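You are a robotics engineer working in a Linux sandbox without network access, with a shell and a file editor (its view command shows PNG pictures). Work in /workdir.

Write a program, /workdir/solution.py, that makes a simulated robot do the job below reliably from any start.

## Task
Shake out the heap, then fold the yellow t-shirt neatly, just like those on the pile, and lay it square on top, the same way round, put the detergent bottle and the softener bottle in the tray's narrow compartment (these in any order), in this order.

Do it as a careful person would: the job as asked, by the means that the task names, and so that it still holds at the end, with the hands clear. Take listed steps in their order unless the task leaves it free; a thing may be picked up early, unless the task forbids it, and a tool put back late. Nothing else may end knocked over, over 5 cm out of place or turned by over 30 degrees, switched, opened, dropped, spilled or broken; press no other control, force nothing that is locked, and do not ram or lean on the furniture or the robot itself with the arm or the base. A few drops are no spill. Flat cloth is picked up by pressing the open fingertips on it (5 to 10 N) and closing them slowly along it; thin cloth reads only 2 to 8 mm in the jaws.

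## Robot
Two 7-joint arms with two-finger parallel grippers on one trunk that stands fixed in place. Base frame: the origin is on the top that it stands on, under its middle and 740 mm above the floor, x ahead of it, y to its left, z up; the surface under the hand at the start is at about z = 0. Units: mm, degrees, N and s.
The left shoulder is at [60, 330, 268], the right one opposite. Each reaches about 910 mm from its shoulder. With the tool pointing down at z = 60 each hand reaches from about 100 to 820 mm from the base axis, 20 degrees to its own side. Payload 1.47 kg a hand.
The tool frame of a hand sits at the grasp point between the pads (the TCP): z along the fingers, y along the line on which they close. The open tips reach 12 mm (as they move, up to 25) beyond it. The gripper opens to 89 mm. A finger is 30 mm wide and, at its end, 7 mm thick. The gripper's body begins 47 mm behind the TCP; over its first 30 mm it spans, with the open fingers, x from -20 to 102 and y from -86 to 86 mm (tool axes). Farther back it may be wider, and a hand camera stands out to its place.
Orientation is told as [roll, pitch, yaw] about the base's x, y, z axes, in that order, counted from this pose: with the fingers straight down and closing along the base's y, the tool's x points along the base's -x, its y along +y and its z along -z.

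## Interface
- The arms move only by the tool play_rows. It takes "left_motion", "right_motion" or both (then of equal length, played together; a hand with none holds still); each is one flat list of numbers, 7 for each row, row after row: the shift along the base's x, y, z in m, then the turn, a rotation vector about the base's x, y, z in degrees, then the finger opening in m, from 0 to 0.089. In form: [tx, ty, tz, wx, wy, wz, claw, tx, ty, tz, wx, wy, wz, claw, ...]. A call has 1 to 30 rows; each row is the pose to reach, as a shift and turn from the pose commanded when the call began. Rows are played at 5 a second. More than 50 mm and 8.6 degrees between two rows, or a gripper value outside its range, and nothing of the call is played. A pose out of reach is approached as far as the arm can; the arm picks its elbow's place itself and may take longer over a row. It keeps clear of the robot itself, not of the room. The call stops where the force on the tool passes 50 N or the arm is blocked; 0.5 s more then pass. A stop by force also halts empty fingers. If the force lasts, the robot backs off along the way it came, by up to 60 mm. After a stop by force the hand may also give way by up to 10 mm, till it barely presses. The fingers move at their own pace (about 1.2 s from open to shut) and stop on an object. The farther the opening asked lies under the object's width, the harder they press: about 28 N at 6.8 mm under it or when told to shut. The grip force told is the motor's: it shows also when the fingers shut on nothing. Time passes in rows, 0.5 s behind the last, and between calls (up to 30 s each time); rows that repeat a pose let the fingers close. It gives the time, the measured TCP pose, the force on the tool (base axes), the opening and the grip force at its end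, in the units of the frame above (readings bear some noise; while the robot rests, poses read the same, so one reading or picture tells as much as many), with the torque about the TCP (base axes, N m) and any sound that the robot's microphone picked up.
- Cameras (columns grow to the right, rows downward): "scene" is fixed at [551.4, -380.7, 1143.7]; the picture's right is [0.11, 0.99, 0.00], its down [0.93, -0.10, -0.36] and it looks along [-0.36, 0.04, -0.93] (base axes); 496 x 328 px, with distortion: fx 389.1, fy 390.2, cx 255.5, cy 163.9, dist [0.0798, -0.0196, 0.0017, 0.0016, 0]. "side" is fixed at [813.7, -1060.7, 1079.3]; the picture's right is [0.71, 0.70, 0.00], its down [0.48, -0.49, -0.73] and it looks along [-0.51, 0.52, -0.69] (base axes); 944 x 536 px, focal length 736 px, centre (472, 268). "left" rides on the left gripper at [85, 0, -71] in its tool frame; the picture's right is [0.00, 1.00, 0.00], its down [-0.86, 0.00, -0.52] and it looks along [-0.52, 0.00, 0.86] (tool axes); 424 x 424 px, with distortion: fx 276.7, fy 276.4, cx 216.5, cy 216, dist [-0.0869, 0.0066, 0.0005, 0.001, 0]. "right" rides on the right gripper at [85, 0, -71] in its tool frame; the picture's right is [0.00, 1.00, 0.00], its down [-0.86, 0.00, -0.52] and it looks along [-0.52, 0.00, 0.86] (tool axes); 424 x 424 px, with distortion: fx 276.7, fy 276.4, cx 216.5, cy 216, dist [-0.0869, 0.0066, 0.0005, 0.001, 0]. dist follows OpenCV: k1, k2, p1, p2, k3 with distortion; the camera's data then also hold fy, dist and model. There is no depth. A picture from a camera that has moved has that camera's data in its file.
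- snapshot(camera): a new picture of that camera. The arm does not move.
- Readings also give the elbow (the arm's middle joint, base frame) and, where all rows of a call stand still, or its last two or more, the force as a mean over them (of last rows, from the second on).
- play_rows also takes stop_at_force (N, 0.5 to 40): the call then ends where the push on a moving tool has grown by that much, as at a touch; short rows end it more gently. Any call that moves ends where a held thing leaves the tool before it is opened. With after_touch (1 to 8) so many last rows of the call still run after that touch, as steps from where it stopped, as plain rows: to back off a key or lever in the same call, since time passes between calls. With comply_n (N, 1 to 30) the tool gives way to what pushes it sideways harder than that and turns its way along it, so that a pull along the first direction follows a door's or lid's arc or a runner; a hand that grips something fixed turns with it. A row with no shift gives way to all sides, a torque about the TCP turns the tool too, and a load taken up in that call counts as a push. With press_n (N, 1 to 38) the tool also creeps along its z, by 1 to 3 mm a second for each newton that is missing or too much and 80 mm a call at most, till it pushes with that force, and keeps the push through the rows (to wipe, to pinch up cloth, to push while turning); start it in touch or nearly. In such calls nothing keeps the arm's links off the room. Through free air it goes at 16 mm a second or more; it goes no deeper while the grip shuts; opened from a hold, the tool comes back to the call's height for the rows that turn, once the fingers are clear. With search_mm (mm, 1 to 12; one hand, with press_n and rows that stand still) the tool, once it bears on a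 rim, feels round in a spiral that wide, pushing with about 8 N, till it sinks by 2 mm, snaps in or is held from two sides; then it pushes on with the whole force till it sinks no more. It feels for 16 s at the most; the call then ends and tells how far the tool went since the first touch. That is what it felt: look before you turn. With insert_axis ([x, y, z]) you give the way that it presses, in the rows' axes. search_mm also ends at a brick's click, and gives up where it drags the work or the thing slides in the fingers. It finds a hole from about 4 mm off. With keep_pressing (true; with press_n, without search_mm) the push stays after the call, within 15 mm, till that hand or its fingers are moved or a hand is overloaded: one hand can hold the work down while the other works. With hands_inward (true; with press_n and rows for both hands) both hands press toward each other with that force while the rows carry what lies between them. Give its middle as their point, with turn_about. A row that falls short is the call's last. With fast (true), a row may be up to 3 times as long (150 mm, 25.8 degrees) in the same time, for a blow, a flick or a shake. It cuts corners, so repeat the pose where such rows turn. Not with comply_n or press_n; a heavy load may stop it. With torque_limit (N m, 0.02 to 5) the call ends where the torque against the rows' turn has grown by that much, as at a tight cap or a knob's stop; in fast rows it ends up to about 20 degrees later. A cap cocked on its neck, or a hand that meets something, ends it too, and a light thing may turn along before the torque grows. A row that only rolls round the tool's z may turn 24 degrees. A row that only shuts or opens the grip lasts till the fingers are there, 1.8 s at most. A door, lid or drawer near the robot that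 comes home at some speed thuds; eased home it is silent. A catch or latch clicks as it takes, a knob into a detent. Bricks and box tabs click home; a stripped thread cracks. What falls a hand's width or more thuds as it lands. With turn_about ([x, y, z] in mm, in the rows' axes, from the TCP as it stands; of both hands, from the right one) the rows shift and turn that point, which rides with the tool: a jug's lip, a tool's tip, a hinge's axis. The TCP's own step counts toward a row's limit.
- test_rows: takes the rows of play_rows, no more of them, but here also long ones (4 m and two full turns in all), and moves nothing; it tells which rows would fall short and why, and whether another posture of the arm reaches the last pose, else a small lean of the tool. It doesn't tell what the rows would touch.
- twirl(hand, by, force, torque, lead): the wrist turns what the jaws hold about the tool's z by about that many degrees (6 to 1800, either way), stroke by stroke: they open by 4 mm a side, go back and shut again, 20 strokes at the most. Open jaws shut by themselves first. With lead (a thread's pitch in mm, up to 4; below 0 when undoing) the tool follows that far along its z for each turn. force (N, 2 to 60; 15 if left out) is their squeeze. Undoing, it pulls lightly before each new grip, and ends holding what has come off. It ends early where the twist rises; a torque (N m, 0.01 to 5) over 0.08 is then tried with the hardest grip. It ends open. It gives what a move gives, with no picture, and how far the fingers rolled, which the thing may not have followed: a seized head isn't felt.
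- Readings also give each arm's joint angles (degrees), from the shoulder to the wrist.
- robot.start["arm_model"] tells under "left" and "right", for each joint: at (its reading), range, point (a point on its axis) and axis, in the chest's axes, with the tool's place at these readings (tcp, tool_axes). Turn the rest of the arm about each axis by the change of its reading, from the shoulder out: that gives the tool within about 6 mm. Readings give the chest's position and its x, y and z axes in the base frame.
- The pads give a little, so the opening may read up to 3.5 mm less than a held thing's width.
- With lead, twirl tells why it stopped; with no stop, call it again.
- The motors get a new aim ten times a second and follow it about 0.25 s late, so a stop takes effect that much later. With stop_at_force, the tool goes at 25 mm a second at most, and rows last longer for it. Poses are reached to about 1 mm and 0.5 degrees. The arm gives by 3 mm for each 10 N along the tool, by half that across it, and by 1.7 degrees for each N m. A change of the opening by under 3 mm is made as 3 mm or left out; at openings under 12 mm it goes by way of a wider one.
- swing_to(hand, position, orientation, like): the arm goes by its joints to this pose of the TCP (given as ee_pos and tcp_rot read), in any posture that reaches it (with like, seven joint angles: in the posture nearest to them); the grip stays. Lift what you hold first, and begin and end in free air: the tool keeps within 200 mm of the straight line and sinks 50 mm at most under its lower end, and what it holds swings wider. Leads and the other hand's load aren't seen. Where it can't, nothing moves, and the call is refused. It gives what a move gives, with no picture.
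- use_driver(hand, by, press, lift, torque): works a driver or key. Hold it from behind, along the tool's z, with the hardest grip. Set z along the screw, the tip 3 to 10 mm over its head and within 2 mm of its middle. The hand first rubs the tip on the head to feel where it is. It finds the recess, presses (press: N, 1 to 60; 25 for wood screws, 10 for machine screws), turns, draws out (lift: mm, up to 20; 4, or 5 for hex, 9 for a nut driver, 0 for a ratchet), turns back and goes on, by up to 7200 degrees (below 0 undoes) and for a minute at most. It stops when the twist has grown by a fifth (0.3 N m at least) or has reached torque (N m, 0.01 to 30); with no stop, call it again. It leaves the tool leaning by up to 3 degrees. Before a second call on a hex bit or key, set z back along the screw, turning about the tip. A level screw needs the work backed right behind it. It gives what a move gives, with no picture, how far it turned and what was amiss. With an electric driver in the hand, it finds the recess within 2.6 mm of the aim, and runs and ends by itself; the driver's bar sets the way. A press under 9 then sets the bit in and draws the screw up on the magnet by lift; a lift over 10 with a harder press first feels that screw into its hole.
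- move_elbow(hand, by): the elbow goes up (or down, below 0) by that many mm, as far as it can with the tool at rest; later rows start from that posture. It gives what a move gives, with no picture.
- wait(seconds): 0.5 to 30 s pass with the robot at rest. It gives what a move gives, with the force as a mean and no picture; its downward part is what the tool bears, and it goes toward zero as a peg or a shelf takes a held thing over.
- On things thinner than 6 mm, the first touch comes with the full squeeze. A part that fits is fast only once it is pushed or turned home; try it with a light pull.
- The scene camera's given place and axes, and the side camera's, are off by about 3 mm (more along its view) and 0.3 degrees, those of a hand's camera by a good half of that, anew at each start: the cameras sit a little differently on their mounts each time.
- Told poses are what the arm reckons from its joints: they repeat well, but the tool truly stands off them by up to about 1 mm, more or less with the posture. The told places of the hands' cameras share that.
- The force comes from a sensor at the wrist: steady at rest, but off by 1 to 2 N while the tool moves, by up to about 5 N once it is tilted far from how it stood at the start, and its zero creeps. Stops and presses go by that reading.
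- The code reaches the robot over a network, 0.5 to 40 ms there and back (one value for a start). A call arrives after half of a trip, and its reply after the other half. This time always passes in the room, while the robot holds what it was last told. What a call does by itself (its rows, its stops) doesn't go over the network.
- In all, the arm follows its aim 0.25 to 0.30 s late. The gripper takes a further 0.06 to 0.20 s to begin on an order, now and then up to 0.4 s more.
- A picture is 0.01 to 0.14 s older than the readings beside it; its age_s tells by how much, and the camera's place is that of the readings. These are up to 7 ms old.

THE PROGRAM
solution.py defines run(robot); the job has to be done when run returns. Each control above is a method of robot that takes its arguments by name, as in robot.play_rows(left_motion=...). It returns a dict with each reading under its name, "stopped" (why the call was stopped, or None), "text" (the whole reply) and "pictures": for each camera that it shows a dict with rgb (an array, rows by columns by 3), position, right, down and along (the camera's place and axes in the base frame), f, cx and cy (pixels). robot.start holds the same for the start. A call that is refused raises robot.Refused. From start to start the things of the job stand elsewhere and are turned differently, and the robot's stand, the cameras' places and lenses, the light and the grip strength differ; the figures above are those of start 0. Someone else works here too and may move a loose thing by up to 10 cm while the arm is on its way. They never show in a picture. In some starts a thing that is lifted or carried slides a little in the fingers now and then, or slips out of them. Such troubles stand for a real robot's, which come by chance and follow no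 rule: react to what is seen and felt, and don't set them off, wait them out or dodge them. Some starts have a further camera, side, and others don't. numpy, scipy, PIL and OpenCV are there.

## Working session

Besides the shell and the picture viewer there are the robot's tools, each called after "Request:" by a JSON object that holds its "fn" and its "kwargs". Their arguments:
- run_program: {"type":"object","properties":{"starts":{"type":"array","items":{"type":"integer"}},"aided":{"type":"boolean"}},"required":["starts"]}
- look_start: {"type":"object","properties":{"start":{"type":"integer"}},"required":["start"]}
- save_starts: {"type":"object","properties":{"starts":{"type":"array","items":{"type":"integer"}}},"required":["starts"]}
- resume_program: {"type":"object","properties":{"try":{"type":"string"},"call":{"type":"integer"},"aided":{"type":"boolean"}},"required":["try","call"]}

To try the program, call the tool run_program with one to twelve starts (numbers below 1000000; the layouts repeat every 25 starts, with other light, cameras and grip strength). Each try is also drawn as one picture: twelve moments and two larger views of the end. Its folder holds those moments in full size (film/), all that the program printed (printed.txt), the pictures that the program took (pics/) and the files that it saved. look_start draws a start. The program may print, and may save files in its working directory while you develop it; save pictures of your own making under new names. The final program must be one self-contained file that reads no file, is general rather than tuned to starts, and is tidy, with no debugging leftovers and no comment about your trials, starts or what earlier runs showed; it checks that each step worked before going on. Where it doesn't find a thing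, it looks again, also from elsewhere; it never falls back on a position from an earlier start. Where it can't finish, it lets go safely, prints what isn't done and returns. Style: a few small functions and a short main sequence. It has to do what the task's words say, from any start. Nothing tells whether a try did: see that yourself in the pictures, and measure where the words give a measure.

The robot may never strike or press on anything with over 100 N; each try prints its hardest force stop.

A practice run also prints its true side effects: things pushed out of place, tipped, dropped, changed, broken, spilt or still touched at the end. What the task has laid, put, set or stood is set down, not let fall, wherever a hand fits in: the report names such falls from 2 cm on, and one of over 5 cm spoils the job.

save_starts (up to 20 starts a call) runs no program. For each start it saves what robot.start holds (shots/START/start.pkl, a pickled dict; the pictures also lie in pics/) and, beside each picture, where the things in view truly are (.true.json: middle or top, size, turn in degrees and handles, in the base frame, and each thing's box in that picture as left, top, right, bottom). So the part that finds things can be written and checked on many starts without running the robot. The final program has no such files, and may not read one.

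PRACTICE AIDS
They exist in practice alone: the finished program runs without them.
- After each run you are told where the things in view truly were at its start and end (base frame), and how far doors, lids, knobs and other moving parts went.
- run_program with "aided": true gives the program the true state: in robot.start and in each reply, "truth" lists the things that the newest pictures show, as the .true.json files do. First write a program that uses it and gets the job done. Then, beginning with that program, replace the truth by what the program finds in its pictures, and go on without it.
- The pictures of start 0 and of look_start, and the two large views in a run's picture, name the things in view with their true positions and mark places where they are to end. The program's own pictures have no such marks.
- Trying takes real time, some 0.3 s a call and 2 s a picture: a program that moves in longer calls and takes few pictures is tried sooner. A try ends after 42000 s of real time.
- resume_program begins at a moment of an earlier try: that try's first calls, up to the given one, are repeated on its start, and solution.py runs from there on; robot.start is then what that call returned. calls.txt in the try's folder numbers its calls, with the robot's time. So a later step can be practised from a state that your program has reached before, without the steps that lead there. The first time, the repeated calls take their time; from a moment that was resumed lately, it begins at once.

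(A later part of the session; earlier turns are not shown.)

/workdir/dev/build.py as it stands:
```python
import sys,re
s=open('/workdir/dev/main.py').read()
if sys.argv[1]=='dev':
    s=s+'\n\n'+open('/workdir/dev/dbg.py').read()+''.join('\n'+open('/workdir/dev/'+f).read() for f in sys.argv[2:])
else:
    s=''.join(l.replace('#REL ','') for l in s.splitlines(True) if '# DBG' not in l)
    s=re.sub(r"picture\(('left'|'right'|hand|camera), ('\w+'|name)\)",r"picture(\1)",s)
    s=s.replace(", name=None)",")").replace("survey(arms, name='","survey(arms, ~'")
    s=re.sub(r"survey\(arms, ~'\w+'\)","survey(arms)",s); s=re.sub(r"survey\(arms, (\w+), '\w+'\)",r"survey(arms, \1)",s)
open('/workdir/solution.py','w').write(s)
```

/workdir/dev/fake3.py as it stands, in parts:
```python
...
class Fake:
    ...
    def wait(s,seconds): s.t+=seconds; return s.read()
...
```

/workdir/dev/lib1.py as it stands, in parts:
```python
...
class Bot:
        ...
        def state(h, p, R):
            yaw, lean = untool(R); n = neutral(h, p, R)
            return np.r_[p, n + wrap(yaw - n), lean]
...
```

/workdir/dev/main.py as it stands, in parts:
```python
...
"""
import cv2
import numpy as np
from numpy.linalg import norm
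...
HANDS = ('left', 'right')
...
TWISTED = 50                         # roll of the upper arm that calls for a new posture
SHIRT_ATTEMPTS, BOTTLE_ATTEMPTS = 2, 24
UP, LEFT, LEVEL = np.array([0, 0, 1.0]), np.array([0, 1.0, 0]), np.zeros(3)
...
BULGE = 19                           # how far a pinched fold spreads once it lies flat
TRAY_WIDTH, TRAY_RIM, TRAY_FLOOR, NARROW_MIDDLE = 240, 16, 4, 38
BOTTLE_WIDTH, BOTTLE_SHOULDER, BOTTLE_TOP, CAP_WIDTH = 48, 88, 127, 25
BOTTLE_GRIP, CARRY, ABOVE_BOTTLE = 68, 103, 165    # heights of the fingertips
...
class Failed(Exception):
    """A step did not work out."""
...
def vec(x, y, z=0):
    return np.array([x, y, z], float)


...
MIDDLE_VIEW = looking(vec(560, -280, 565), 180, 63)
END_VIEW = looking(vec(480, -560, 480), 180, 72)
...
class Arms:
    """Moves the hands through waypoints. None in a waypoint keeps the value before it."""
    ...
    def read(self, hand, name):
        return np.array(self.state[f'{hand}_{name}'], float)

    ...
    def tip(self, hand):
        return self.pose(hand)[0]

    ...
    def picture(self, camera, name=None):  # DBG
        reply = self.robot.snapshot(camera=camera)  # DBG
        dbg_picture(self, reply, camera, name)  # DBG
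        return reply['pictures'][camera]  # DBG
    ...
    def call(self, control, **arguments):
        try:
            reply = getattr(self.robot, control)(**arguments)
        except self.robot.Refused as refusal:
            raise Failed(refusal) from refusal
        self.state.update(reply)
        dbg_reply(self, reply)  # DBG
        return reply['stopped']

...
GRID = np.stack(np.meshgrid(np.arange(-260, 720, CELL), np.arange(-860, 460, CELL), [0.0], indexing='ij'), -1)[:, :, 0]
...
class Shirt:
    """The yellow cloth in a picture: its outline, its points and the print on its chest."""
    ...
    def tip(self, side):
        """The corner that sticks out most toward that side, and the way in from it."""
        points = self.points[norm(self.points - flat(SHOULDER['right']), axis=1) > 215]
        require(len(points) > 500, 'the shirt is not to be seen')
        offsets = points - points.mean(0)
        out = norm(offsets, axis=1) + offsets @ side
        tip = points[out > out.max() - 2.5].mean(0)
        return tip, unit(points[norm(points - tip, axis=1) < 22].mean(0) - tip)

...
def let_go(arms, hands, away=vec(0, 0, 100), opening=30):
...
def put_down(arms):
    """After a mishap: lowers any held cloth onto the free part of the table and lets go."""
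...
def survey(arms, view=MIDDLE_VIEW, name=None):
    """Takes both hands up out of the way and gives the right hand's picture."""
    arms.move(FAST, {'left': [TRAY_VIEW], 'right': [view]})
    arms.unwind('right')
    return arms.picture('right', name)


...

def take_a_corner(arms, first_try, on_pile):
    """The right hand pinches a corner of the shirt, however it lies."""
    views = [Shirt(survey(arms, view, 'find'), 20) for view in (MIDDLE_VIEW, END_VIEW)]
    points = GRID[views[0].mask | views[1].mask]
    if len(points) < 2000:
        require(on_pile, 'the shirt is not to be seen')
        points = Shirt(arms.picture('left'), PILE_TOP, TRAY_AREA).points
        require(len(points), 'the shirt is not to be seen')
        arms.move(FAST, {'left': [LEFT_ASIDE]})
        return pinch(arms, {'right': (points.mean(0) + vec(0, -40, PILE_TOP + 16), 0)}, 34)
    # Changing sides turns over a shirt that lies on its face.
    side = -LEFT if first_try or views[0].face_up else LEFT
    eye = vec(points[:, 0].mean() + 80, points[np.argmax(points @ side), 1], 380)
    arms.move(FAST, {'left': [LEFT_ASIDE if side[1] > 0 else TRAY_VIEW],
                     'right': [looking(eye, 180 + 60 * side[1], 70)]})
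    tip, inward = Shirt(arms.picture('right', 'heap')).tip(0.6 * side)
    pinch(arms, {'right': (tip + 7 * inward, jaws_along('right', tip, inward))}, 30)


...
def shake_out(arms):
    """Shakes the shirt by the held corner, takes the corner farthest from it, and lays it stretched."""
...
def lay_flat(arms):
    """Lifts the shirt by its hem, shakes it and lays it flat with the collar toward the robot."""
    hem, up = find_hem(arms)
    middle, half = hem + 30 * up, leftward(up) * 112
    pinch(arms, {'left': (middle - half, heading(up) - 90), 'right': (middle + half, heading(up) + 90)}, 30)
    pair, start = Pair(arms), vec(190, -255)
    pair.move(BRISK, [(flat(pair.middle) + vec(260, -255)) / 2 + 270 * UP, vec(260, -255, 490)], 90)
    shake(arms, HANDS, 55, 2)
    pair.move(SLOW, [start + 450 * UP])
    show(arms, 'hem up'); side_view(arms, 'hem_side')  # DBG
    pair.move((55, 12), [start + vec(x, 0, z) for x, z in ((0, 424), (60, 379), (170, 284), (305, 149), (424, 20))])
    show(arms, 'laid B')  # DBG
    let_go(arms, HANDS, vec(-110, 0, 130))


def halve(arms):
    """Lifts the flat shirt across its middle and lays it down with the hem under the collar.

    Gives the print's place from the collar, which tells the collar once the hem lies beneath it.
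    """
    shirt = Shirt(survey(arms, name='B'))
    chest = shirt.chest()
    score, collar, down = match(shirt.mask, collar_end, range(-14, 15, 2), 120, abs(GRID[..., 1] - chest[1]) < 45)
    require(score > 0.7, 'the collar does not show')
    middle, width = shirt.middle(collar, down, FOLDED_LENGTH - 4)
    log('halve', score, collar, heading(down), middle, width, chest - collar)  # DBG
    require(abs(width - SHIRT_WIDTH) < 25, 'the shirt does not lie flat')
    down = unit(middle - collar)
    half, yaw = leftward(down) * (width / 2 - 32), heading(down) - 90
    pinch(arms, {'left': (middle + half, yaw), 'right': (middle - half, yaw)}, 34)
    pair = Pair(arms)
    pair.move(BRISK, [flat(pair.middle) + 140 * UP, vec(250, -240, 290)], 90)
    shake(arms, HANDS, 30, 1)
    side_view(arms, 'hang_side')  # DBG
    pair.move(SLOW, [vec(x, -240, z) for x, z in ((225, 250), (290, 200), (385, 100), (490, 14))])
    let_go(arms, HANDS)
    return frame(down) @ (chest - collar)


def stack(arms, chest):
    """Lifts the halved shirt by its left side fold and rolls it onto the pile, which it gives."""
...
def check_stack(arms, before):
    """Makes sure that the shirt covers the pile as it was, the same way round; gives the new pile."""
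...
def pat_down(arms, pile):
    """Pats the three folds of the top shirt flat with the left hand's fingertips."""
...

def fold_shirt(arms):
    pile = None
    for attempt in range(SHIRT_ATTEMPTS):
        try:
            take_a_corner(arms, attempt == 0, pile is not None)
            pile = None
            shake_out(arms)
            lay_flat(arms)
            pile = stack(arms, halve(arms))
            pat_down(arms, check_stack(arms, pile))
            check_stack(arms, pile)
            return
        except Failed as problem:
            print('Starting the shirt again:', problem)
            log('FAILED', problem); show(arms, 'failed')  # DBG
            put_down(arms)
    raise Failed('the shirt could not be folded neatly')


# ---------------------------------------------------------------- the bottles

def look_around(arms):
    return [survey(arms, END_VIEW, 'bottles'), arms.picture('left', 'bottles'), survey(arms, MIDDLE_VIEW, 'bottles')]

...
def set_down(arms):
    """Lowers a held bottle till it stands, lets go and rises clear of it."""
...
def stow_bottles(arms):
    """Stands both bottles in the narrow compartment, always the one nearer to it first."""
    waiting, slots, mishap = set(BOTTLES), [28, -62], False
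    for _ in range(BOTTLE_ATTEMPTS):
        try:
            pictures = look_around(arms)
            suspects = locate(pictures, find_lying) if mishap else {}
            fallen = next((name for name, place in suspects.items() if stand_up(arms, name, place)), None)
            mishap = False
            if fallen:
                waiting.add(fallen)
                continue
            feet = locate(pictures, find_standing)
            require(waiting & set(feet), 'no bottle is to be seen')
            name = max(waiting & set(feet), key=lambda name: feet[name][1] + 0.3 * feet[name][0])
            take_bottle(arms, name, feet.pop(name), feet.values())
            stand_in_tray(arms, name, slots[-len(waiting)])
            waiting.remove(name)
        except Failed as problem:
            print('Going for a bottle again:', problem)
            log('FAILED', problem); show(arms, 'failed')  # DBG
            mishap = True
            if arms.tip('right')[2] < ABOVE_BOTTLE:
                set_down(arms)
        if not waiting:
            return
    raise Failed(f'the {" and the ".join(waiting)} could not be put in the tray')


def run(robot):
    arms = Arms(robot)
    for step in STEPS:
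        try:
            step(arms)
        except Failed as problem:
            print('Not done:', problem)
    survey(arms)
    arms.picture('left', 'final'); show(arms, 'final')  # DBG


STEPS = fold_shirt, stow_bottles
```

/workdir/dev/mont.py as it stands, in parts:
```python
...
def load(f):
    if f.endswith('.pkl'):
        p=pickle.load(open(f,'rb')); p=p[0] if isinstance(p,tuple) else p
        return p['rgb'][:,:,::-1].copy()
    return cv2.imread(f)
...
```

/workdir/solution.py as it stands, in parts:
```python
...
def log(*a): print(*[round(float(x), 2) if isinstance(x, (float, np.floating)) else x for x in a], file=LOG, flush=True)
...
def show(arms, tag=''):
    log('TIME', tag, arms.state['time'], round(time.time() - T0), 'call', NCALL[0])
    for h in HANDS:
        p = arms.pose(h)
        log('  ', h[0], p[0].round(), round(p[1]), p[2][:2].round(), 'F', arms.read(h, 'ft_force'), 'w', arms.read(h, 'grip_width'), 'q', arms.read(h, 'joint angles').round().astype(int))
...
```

```bash
cd /workdir/dev; cat top.py; python3 top.py 025 B 160,161,162,163,164,165,166,167,168,169,170,131 4 380 100,700,-560,40; cp v.png v1.png; python3 endv.py 025 end2 160,161,162,163,164,165,166,167,168,169,170 4 380; grep -h "TRUTH B" ../runs/025*/log.txt | cut -c1-140; grep -h "TRUTH end" ../runs/025*/log.txt | sed 's/.*top_z/top_z/' | awk 'NR%4==3'
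```

```text
import sys
from cam import *
from mont import mont
def top(f,box=(80,620,-580,60),res=1.3,z=0,marks=True):
    try: p,tr=L(f)
    except Exception: return np.zeros((int((box[1]-box[0])/res),int((box[3]-box[2])/res),3),np.uint8)
    im=ortho(p,*box,z=z,res=res)[:,:,::-1].copy()
    im=np.clip(255*(im/np.percentile(im,99.5))**0.8,0,255).astype(np.uint8)
    for t in (tr or []) if marks else []:
        if t['name']=='yellow t-shirt':
            for i,q in enumerate(t['own_corners']+[t['neck']]):
                q=onplane(p,[np.nan_to_num(project(p,q))],z)[0]
                u=(int((q[1]-box[2])/res),int((q[0]-box[0])/res)); cv2.circle(im,u,2,(255,0,0),-1); cv2.putText(im,str(i+1),u,0,0.45,(0,0,255),1)
    cv2.putText(im,f.split('/')[-2][4:]+' '+f.split('/')[-1][:-4],(3,14),0,0.5,(255,255,255),1)
    return im
if __name__=='__main__':
    run,names,starts,cols,size=sys.argv[1:6]
    box=tuple(map(float,sys.argv[6].split(','))) if len(sys.argv)>6 else (80,620,-580,60)
    res=max(box[1]-box[0],box[3]-box[2])/int(size)
    mont([top(f'/workdir/runs/{run}_start{s}/{n}.pkl',box,res) for s in starts.split(',') for n in names.split(',')],int(cols),int(size))
TRUTH B [[551, -105, -120], [550, -403, -119], [342, -408, 3], [346, -100, 1], [234, -271, 3]] {'top_z': 31.0, 'lies_open': 0.69}
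TRUTH B [[548, -410, -108], [561, -111, -114], [353, -81, 1], [332, -418, 1], [228, -246, 2]] {'top_z': 41.0, 'lies_open': 0.7}
TRUTH B [[546, -407, -108], [554, -104, -107], [326, -102, 8], [310, -424, 1], [223, -255, 2]] {'top_z': 34.0, 'lies_open': 0.71}
TRUTH B [[633, -409, 2], [640, -113, 9], [347, -93, 1], [335, -402, 1], [226, -254, 2]] {'top_z': 33.0, 'lies_open': 0.87}
TRUTH B [[640, -405, 1], [643, -122, -3], [351, -87, 1], [337, -409, 1], [229, -242, 2]] {'top_z': 36.0, 'lies_open': 0.87}
TRUTH B [[636, -398, 1], [641, -100, 6], [334, -96, 8], [332, -421, 1], [233, -247, 2]] {'top_z': 29.0, 'lies_open': 0.89}
TRUTH B [[554, -408, -113], [562, -104, -115], [342, -77, 1], [338, -403, 1], [230, -243, 2]] {'top_z': 30.0, 'lies_open': 0.71}
TRUTH B [[633, -413, 2], [632, -115, 2], [330, -90, 1], [341, -420, 9], [233, -244, 2]] {'top_z': 39.0, 'lies_open': 0.88}
TRUTH B [[551, -404, -111], [554, -103, -120], [340, -84, 7], [330, -403, 1], [228, -237, 2]] {'top_z': 31.0, 'lies_open': 0.7}
TRUTH B [[558, -404, -119], [551, -104, -121], [353, -100, 6], [326, -425, 1], [234, -247, 2]] {'top_z': 34.0, 'lies_open': 0.7}
TRUTH B [[629, -406, 2], [631, -101, 2], [350, -94, 1], [337, -441, 1], [232, -236, 2]] {'top_z': 38.0, 'lies_open': 0.89}
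TRUTH B [[630, -407, 2], [649, -107, 2], [348, -99, 4], [336, -409, 1], [230, -243, 2]] {'top_z': 32.0, 'lies_open': 0.89}
top_z': 76.0, 'lies_open': 0.26}
top_z': 77.0, 'lies_open': 0.28}
top_z': 76.0, 'lies_open': 0.29}
top_z': 76.0, 'lies_open': 0.28}
top_z': 78.0, 'lies_open': 0.28}
top_z': 75.0, 'lies_open': 0.26}
top_z': 78.0, 'lies_open': 0.26}
top_z': 77.0, 'lies_open': 0.26}
top_z': 76.0, 'lies_open': 0.27}
top_z': 75.0, 'lies_open': 0.28}
top_z': 83.0, 'lies_open': 0.29}
```

View /workdir/dev/v1.png

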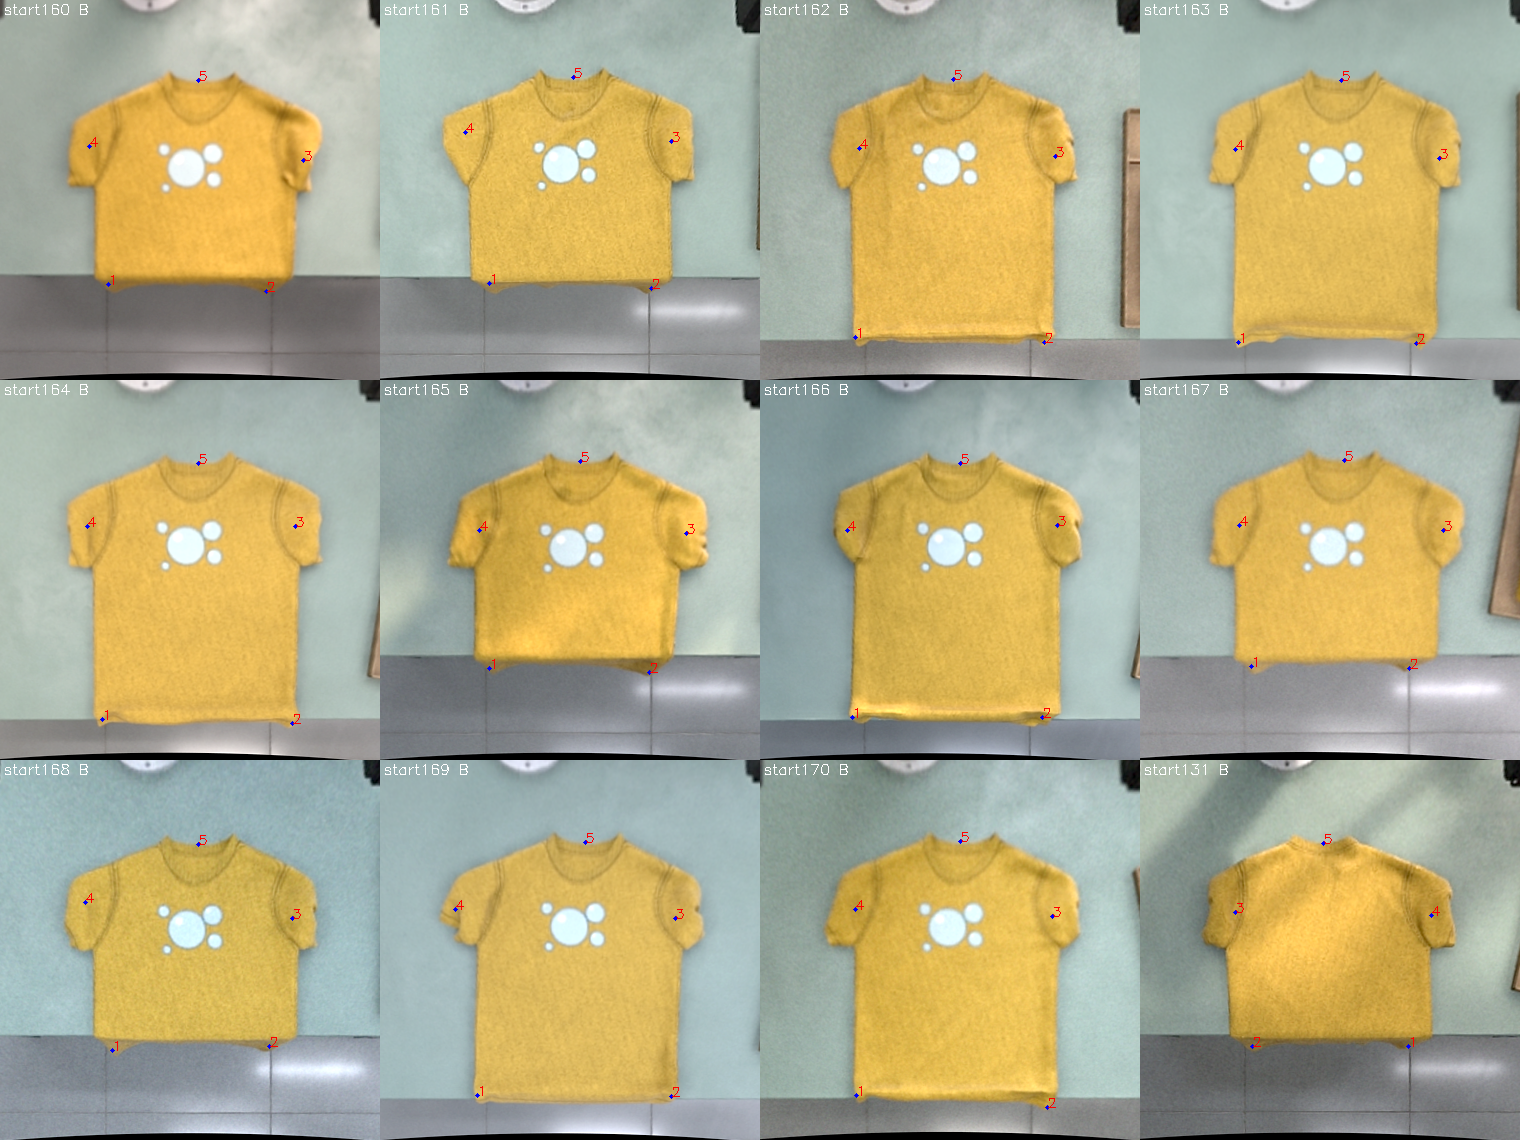

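View /workdir/dev/v.png

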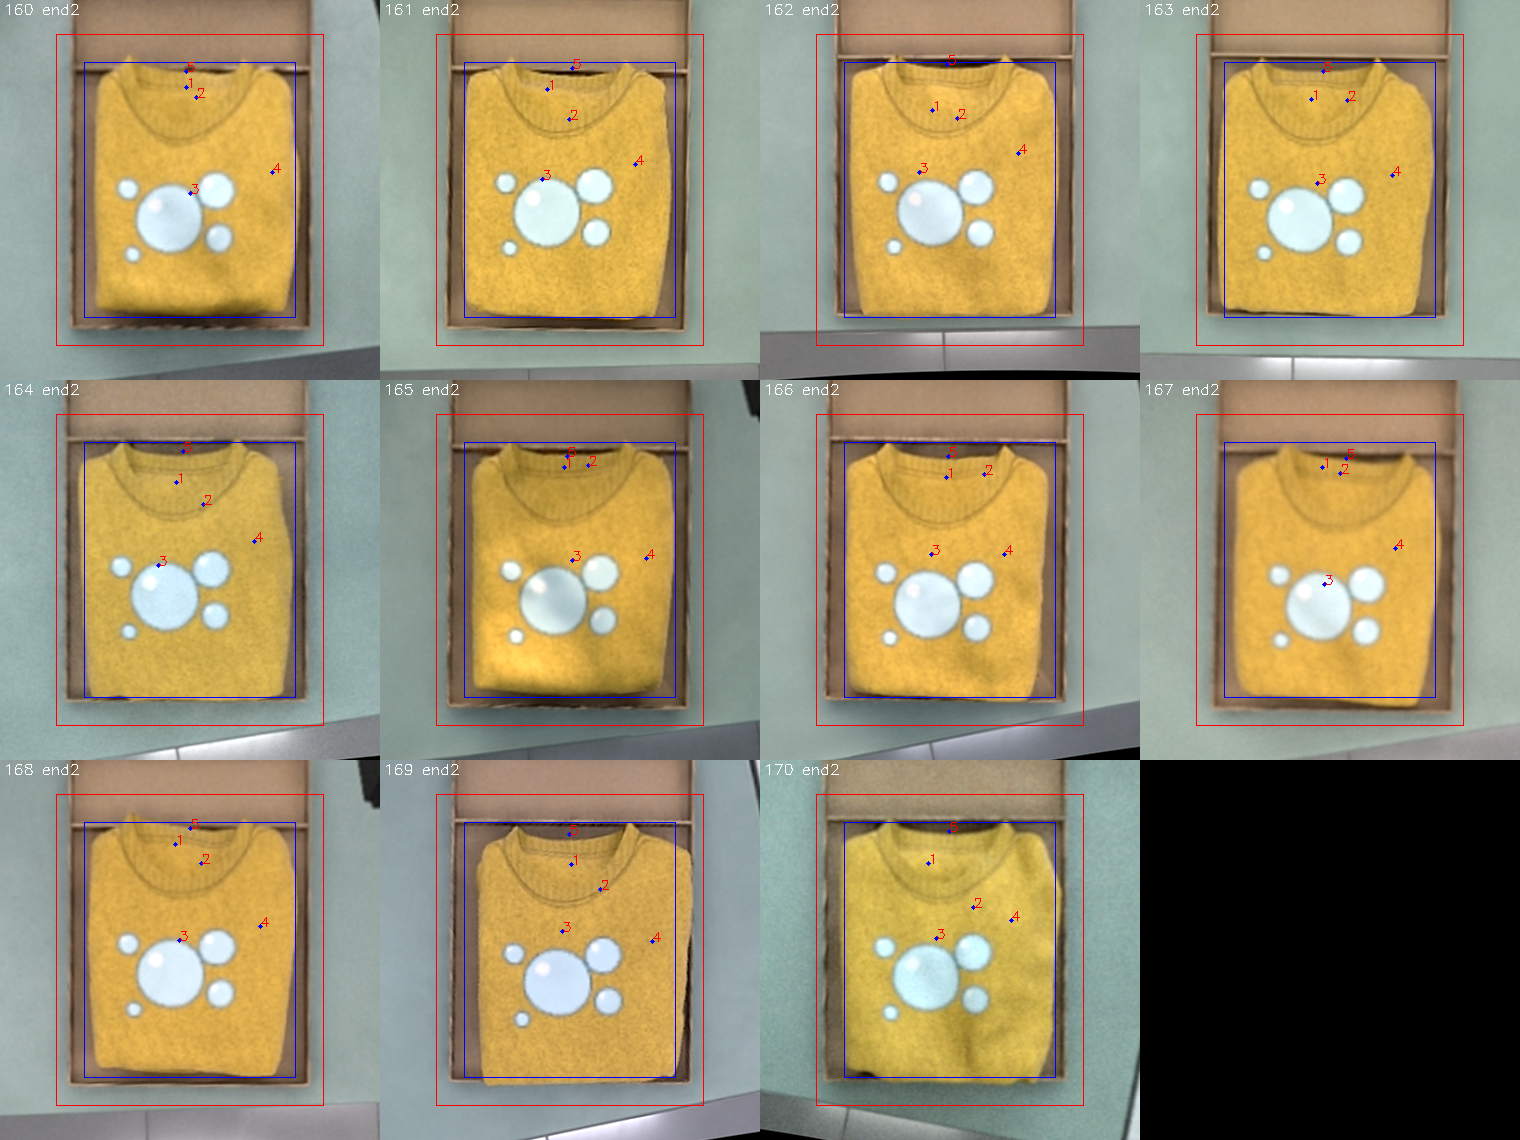

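```bash
cd /workdir/dev; python3 - <<'EOF'
import glob,pickle,numpy as np
g={'log':lambda *a:None}; exec(open('main.py').read(),g)
for pat,h in (('02[05]*/A*.pkl',3),('013*/A*.pkl',3),('025*/B.pkl',20),('025_start131/find*.pkl',20),('025*/C.pkl',20),('025*/find.pkl',20)):
    out=[]
    for f in sorted(glob.glob('/workdir/runs/'+pat)):
        p,t=pickle.load(open(f,'rb')); s=g['Shirt'](p,h); out.append(f"{f.split('start')[1][:-4]}:{g['area'](s.mask)/1000:.0f}/{g['area'](g['largest'](s.print)):.0f}")
    print(pat,' '.join(out))
EOF
```

```text
02[05]*/A*.pkl 123/A:101/0 124/A:89/0 124/A2:107/0 125/A:103/0 126/A:99/32 127/A:105/0 128/A:101/0 129/A:102/0 130/A:102/0 131/A:104/0 133/A:103/0 134/A:103/0 135/A:101/0 131/A:104/0 131/A2:107/5144 131/A3:107/0 160/A:101/0 161/A:102/0 162/A:102/0 163/A:103/0 164/A:102/0 165/A:103/0 166/A:90/0 166/A2:107/0 167/A:101/0 168/A:100/0 169/A:102/0 170/A:102/0
013*/A*.pkl 57/A:90/144 57/A2:107/0 87/A:103/0 88/A:101/0 89/A:102/0 90/A:103/0 91/A:89/0 91/A2:106/0 92/A:101/0 93/A:102/0 94/A:101/0 95/A:102/0 96/A:101/0 97/A:105/0
025*/B.pkl 131/B:97/0 160/B:99/4964 161/B:99/4820 162/B:124/4936 163/B:124/5204 164/B:126/5172 165/B:99/5000 166/B:125/5260 167/B:98/5596 168/B:95/5276 169/B:124/5628 170/B:124/5200
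025_start131/find*.pkl 131/find:11/0 131/find2:36/112 131/find3:71/0 131/find4:59/20
025*/C.pkl 160/C:69/4936 161/C:71/4908 162/C:70/4952 163/C:71/5180 164/C:72/5176 165/C:72/4984 166/C:71/5204 167/C:72/5320 168/C:70/5200 169/C:69/5484 170/C:71/5120
025*/find.pkl 131/find:11/0 160/find:16/0 161/find:5/0 162/find:12/0 163/find:20/0 164/find:13/0 165/find:22/108 166/find:25/64 167/find:18/0 168/find:4/0 169/find:17/0 170/find:24/0
```

```bash
cd /workdir/dev; cp main.py main_025.py; python3 - <<'EOF'
s=open('main.py').read()
def rep(a,b):
    global s
    assert s.count(a)==1,(s.count(a),a)
    s=s.replace(a,b)
rep("import cv2\nimport numpy","from contextlib import suppress\n\nimport cv2\nimport numpy")
rep("SHIRT_ATTEMPTS, BOTTLE_ATTEMPTS = 2, 24","SHIRT_ATTEMPTS, BOTTLE_ATTEMPTS = 6, 24")
rep("TRAY_WIDTH, TRAY_RIM, TRAY_FLOOR, NARROW_MIDDLE = 240, 16, 4, 38","TRAY_WIDTH, TRAY_RIM, NARROW_MIDDLE = 240, 16, 38")
rep("""        except self.robot.Refused as refusal:
""","""        except self.robot.Refused as refusal:
            with suppress(self.robot.Refused):    # a call that was broken off may have moved the arms
                self.state.update(self.robot.wait(seconds=0.5))
""")
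rep("""        tip = points[out > out.max() - 2.5].mean(0)
""","""        tip = points[(out > out.max() - 2.5) & (norm(points - points[out.argmax()], axis=1) < 40)].mean(0)
""")
rep('''def take_a_corner(arms, first_try, on_pile):
    """The right hand pinches a corner of the shirt, however it lies."""
    views = [Shirt(survey(arms, view, 'find'), 20) for view in (MIDDLE_VIEW, END_VIEW)]
    points = GRID[views[0].mask | views[1].mask]
''','''def take_a_corner(arms, side, on_pile):
    """The right hand pinches a corner on that side of the shirt, or takes it back off the pile."""
    middle, end = (Shirt(survey(arms, view, 'find'), 20) for view in (MIDDLE_VIEW, END_VIEW))
    points = GRID[middle.mask | end.mask]
''')
rep("""    # Changing sides turns over a shirt that lies on its face.
    side = -LEFT if first_try or views[0].face_up else LEFT
""","")
rep("""    let_go(arms, HANDS, vec(-110, 0, 130))
""","""    let_go(arms, HANDS, vec(-110, 0, 130))
    return Shirt(survey(arms, name='B'))
""")
rep("def halve(arms):","def halve(arms, shirt):")
rep("""    shirt = Shirt(survey(arms, name='B'))
    chest = shirt.chest()""","""    chest = shirt.chest()""")
i=s.index('def fold_shirt'); j=s.index('# ---------------------------------------------------------------- the bottles')
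s=s[:i]+'''def fold_shirt(arms):
    side, pile = -LEFT, None
    for _ in range(SHIRT_ATTEMPTS):
        try:
            take_a_corner(arms, side, pile is not None)
            side, pile = -LEFT, None
            shake_out(arms)
            shirt = lay_flat(arms)
            if not shirt.face_up:
                side = LEFT    # starting again from the other sleeve turns it over
            pile = stack(arms, halve(arms, shirt))
            pat_down(arms, check_stack(arms, pile))
            check_stack(arms, pile)
            return
        except Failed as problem:
            print('Starting the shirt again:', problem)
            log('FAILED', problem); show(arms, 'failed')  # DBG
            with suppress(Failed):
                put_down(arms)
    raise Failed('the shirt could not be folded neatly onto the pile')


'''+s[j:]
rep("""            if arms.tip('right')[2] < ABOVE_BOTTLE:
                set_down(arms)
""","""            if arms.tip('right')[2] < ABOVE_BOTTLE:
                with suppress(Failed):
                    set_down(arms)
""")
i=s.index('def run(robot)')
s=s[:i]+'''def run(robot):
    arms = Arms(robot)
    #REL for step in (fold_shirt, stow_bottles, survey):
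    for step in (*STEPS, survey):  # DBG
        try:
            step(arms)
        except Failed as problem:
            print('Not done:', problem)
    arms.picture('left', 'final'); show(arms, 'final')  # DBG
STEPS = fold_shirt, stow_bottles  # DBG
'''
open('main.py','w').write(s)
EOF
python3 build.py dev; python3 fake3.py 0 1 2>&1 | grep -v near | tail; python3 build.py rel; python3 -m pyflakes ../solution.py; grep -n -E "DBG|REL|log\(|show\(|side_view|name=|'find'|'bottles'|'near'|'over'|'tray'|'heap'|'drag'" ../solution.py; awk 'length>125' ../solution.py | wc -l; wc -l ../solution.py; python3 - <<'EOF'
import ast,re
s=open('/workdir/solution.py').read(); t=ast.parse(s)
names=set()
for n in t.body:
    if isinstance(n,(ast.FunctionDef,ast.ClassDef)): names.add(n.name)
    if isinstance(n,ast.Assign):
        for x in ast.walk(n.targets[0]):
            if isinstance(x,ast.Name): names.add(x.id)
print([n for n in names if len(re.findall(r'\b'+n+r'\b',s))<2])
import builtins
loc={x.id for x in ast.walk(t) if isinstance(x,ast.Name) and isinstance(x.ctx,ast.Store)}|{x.arg for x in ast.walk(t) if isinstance(x,ast.arg)}
print({x.id for x in ast.walk(t) if isinstance(x,ast.Name)}-loc-names-set(dir(builtins)))
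EOF
```

```text
start 0
call 28 ['shake:514', 'lay_flat:634'] ('right', 'elbow') 2 [ 266. -368.  459.] [ -53. -311.  543.] [-10. -33.  -0. 106.  -0. 120.  80.]
  time 170 calls 134
start 1
call 28 ['shake:514', 'lay_flat:634'] ('right', 'elbow') 0 [ 266. -368.  459.] [ -53. -312.  543.] [ -9. -33.  -1. 106.  -0. 120.  80.]
  time 172 calls 134
329:    r, g, b = np.moveaxis(np.log((from_above(picture, height) + 4) / table_colour(picture)), -1, 0)
9
843 ../solution.py
['run']
{'suppress', 'Rot', 'np', 'norm', 'cv2', 'ndi', 'refusal', 'unseen'}
python3.13: No module named pyflakes
```

```bash
cd /workdir; cp solution.py dev/rel_026.py; sed -n '170,200p;535,580p;700,843p' solution.py
```

```text
        yaw = heading((tilt(lean).inv() * axes).apply([1, 0, 0]))
        return self.read(hand, 'ee_pos') + FINGER * z, yaw, lean, self.grip[hand]

    def tip(self, hand):
        return self.pose(hand)[0]

    def yaw(self, hand):
        return self.pose(hand)[1]

    def holds(self, hand):
        return self.read(hand, 'grip_width') > self.grip[hand] + 1.3

    def picture(self, camera):
        return self.robot.snapshot(camera=camera)['pictures'][camera]

    def call(self, control, **arguments):
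        try:
            reply = getattr(self.robot, control)(**arguments)
        except self.robot.Refused as refusal:
            with suppress(self.robot.Refused):    # a call that was broken off may have moved the arms
                self.state.update(self.robot.wait(seconds=0.5))
            raise Failed(refusal) from refusal
        self.state.update(reply)
        return reply['stopped']

    def play(self, rows, **options):
        """Plays poses as rows. Tells whether a wanted touch ended them; any other stop fails."""
        for first in range(0, max(map(len, rows.values())), 30):
            motion = {}
            for hand, poses in rows.items():
                start, back = self.read(hand, 'ee_pos'), self.axes(hand).inv()

def look_at_tray(arms, find, *arguments):
    """What `find` makes of the left hand's picture of the tray, looking from elsewhere if need be."""
    for shift in (vec(0, 0), vec(-60, 60, 30), vec(40, -50, 30)):
        if norm(arms.tip('left') - TRAY_VIEW[0] - shift) > 30:
            arms.move(FAST, {'left': [(TRAY_VIEW[0] + shift, *TRAY_VIEW[1:])]})
        try:
            return find(arms.picture('left'), *arguments)
        except Failed as unseen:
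            problem = unseen
    raise problem


def take_a_corner(arms, side, on_pile):
    """The right hand pinches a corner on that side of the shirt, or takes it back off the pile."""
    middle, end = (Shirt(survey(arms, view), 20) for view in (MIDDLE_VIEW, END_VIEW))
    points = GRID[middle.mask | end.mask]
    if len(points) < 2000:
        require(on_pile, 'the shirt is not to be seen')
        points = Shirt(arms.picture('left'), PILE_TOP, TRAY_AREA).points
        require(len(points), 'the shirt is not to be seen')
        arms.move(FAST, {'left': [LEFT_ASIDE]})
        return pinch(arms, {'right': (points.mean(0) + vec(0, -40, PILE_TOP + 16), 0)}, 34)
    eye = vec(points[:, 0].mean() + 80, points[np.argmax(points @ side), 1], 380)
    arms.move(FAST, {'left': [LEFT_ASIDE if side[1] > 0 else TRAY_VIEW],
                     'right': [looking(eye, 180 + 60 * side[1], 70)]})
    tip, inward = Shirt(arms.picture('right')).tip(0.6 * side)
    pinch(arms, {'right': (tip + 7 * inward, jaws_along('right', tip, inward))}, 30)


def round_base(start, end, radius, height):
    """A point on the way from start to end that keeps the right hand off its own base."""
    base = flat(SHOULDER['right'])
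    return base + radius * unit(unit(flat(start) - base) + unit(flat(end) - base)) + height * UP


def shake_out(arms):
    """Shakes the shirt by the held corner, takes the corner farthest from it, and lays it stretched."""
    top, corner = vec(400, -330, 625), arms.tip('right')
    arms.move(BRISK, {'right': [(corner + vec(60, 0, 300), None, None, 0), at('right', round_base(corner, top, 330, 590)), at('right', top, 0)]})
    shake(arms, ['right'], 90, 2)
    trail = [vec(360, -90, 565), vec(360, -90, 475), vec(360, -260, 235), vec(360, -540, 65)]
    arms.move(BRISK, {'right': [at('right', point, 20) for point in trail], 'left': [at('left', vec(340, 220, 420), -50, OPEN)]})
    require(arms.holds('right'), 'the shirt left the hand')
    arms.move(FAST, {'left': [looking(vec(350, -130, 420), 110, 100)]})
    tip, inward = Shirt(arms.picture('left')).tip(4 * LEFT)
            take_a_corner(arms, side, pile is not None)
            side, pile = -LEFT, None
            shake_out(arms)
            shirt = lay_flat(arms)
            if not shirt.face_up:
                side = LEFT    # starting again from the other sleeve turns it over
            pile = stack(arms, halve(arms, shirt))
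            pat_down(arms, check_stack(arms, pile))
            check_stack(arms, pile)
            return
        except Failed as problem:
            print('Starting the shirt again:', problem)
            with suppress(Failed):
                put_down(arms)
    raise Failed('the shirt could not be folded neatly onto the pile')


# ---------------------------------------------------------------- the bottles

def look_around(arms):
    return [survey(arms, END_VIEW), arms.picture('left'), survey(arms, MIDDLE_VIEW)]


def locate(pictures, find):
    """What `find` tells of each bottle in the picture where it fits best, if it fits well enough."""
    best = {name: max((find(picture, name, TABLE) for picture in pictures), key=lambda fit: fit[0]) for name in BOTTLES}
    return {name: fit[1] for name, fit in best.items() if fit[0] > 0.5}


def look_closely(arms, name, place, radius):
    """The foot of the bottle that should stand within that radius, under the right hand."""
    score, foot = find_standing(arms.picture('right'), name, norm(GRID - place, axis=-1) < radius)
    require(score > 0.3, f'the {name} does not stand where it should')
    return foot


def make_room(arms, place):
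    """Takes the left hand away if the right one is to work near the tray."""
    if place[1] > MIDWAY[1]:
        arms.move(FAST, {'left': [LEFT_ASIDE], 'right': [at('right', MIDWAY + 300 * UP)]})


def grip_bottle(arms):
    arms.play({'right': [(*arms.pose('right')[:3], BOTTLE_WIDTH + play) for play in (8, -8, -8)]})
    require(arms.holds('right'), 'the fingers missed it')


def take_bottle(arms, name, foot, others):
    """Grips the bottle from above, with the jaws clear of the others, and lifts it a little."""
    make_room(arms, foot)
    near = [other - foot for other in others if norm(other - foot) < 130]
    yaw = jaws_along('right', foot, leftward(near[0]) if near else vec(1, 0))
    for _ in range(5):
        arms.move(FAST, {'right': [at('right', foot + ABOVE_BOTTLE * UP, yaw, BOTTLE_WIDTH + 34)]})
        aim, foot = foot, look_closely(arms, name, foot, 150)
        if norm(foot - aim) < 10:
            break
    blocked = arms.move(SLOW, {'right': [at('right', foot + z * UP, yaw) for z in (ABOVE_BOTTLE - 25, BOTTLE_GRIP)]}, stop_at_force=6)
    require(not blocked, 'the fingers met something on their way down')
    grip_bottle(arms)
    arms.move(SLOW, {'right': [at('right', foot + CARRY * UP, yaw)]})


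def carry(arms, points, yaw):
    arms.move(SLOW, {'right': [at('right', point + CARRY * UP, yaw) for point in points]})
    require(arms.holds('right'), 'it left the hand')


def stand_in_tray(arms, name, offset):
    """Carries the held bottle to the narrow compartment and stands it that far left of the middle."""
    here = flat(arms.tip('right'))
    onward = [point for point in (MIDWAY, GATE) if point[1] > here[1] + 60]
    carry(arms, [here] + (onward or [vec(here[0], GATE[1])]), 90)
    tray, along = look_at_tray(arms, find_tray)
    slot = tray + leftward(along) * offset
    arms.move(FAST, {'left': [LEFT_ASIDE]})
    carry(arms, [tray - 170 * leftward(along), slot], heading(along) + 90)
    set_down(arms)
    look_closely(arms, name, slot, 20)


def set_down(arms):
    """Lowers a held bottle till it stands, lets go and rises clear of it."""
    here = flat(arms.tip('right'))
    if arms.holds('right') and arms.grip['right'] < BOTTLE_WIDTH:
        arms.move(CREEP, {'right': [(here + 10 * UP, None, None, None)]}, stop_at_force=3)
    arms.play({'right': [(*arms.pose('right')[:3], BOTTLE_WIDTH + play) for play in (12, 32)]})
    arms.move(SLOW, {'right': [(here + (ABOVE_BOTTLE + 25) * UP, None, None, None)]})


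def stand_up(arms, name, place):
    """Looks straight down at the bottle. If it lies, stands it on the free table and says so."""
    make_room(arms, place)
    arms.move(FAST, {'right': [looking(place + 400 * UP, heading(SHOULDER['right'] - place), 85)]})
    score, middle, axis = find_lying(arms.picture('right'), name, norm(GRID - place, axis=-1) < 120)
    if score < 0.5:
        return False
    high, low = (at('right', middle + z * UP, heading(axis), BOTTLE_WIDTH + 28, -20 * axis) for z in (ABOVE_BOTTLE + 35, 11))
    arms.move(FAST, {'right': [high, (middle + 65 * UP, *low[1:])]})
    if arms.move(SLOW, {'right': [low]}, stop_at_force=6):
        arms.move(SLOW, {'right': [(arms.tip('right') + 5 * UP, None, None, None)]})
    grip_bottle(arms)
    turn = [(FREE_SPOT + z * UP, 120, lean * toward(120), None) for z, lean in ((60, -20), (100, 70))]
    arms.move(SLOW, {'right': [(middle + 45 * UP, None, None, None), *turn]})
    set_down(arms)
    return True


def stow_bottles(arms):
    """Stands both bottles in the narrow compartment, always the one nearer to it first."""
    waiting, slots, mishap = set(BOTTLES), [28, -62], False
    for _ in range(BOTTLE_ATTEMPTS):
        try:
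            pictures = look_around(arms)
            suspects = locate(pictures, find_lying) if mishap else {}
            fallen = next((name for name, place in suspects.items() if stand_up(arms, name, place)), None)
            mishap = False
            if fallen:
                waiting.add(fallen)
                continue
            feet = locate(pictures, find_standing)
            require(waiting & set(feet), 'no bottle is to be seen')
            name = max(waiting & set(feet), key=lambda name: feet[name][1] + 0.3 * feet[name][0])
            take_bottle(arms, name, feet.pop(name), feet.values())
            stand_in_tray(arms, name, slots[-len(waiting)])
            waiting.remove(name)
        except Failed as problem:
            print('Going for a bottle again:', problem)
            mishap = True
            if arms.tip('right')[2] < ABOVE_BOTTLE:
                with suppress(Failed):
                    set_down(arms)
        if not waiting:
            return
    raise Failed(f'the {" and the ".join(waiting)} could not be put in the tray')


def run(robot):
    arms = Arms(robot)
    for step in (fold_shirt, stow_bottles, survey):
        try:
            step(arms)
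        except Failed as problem:
            print('Not done:', problem)
```

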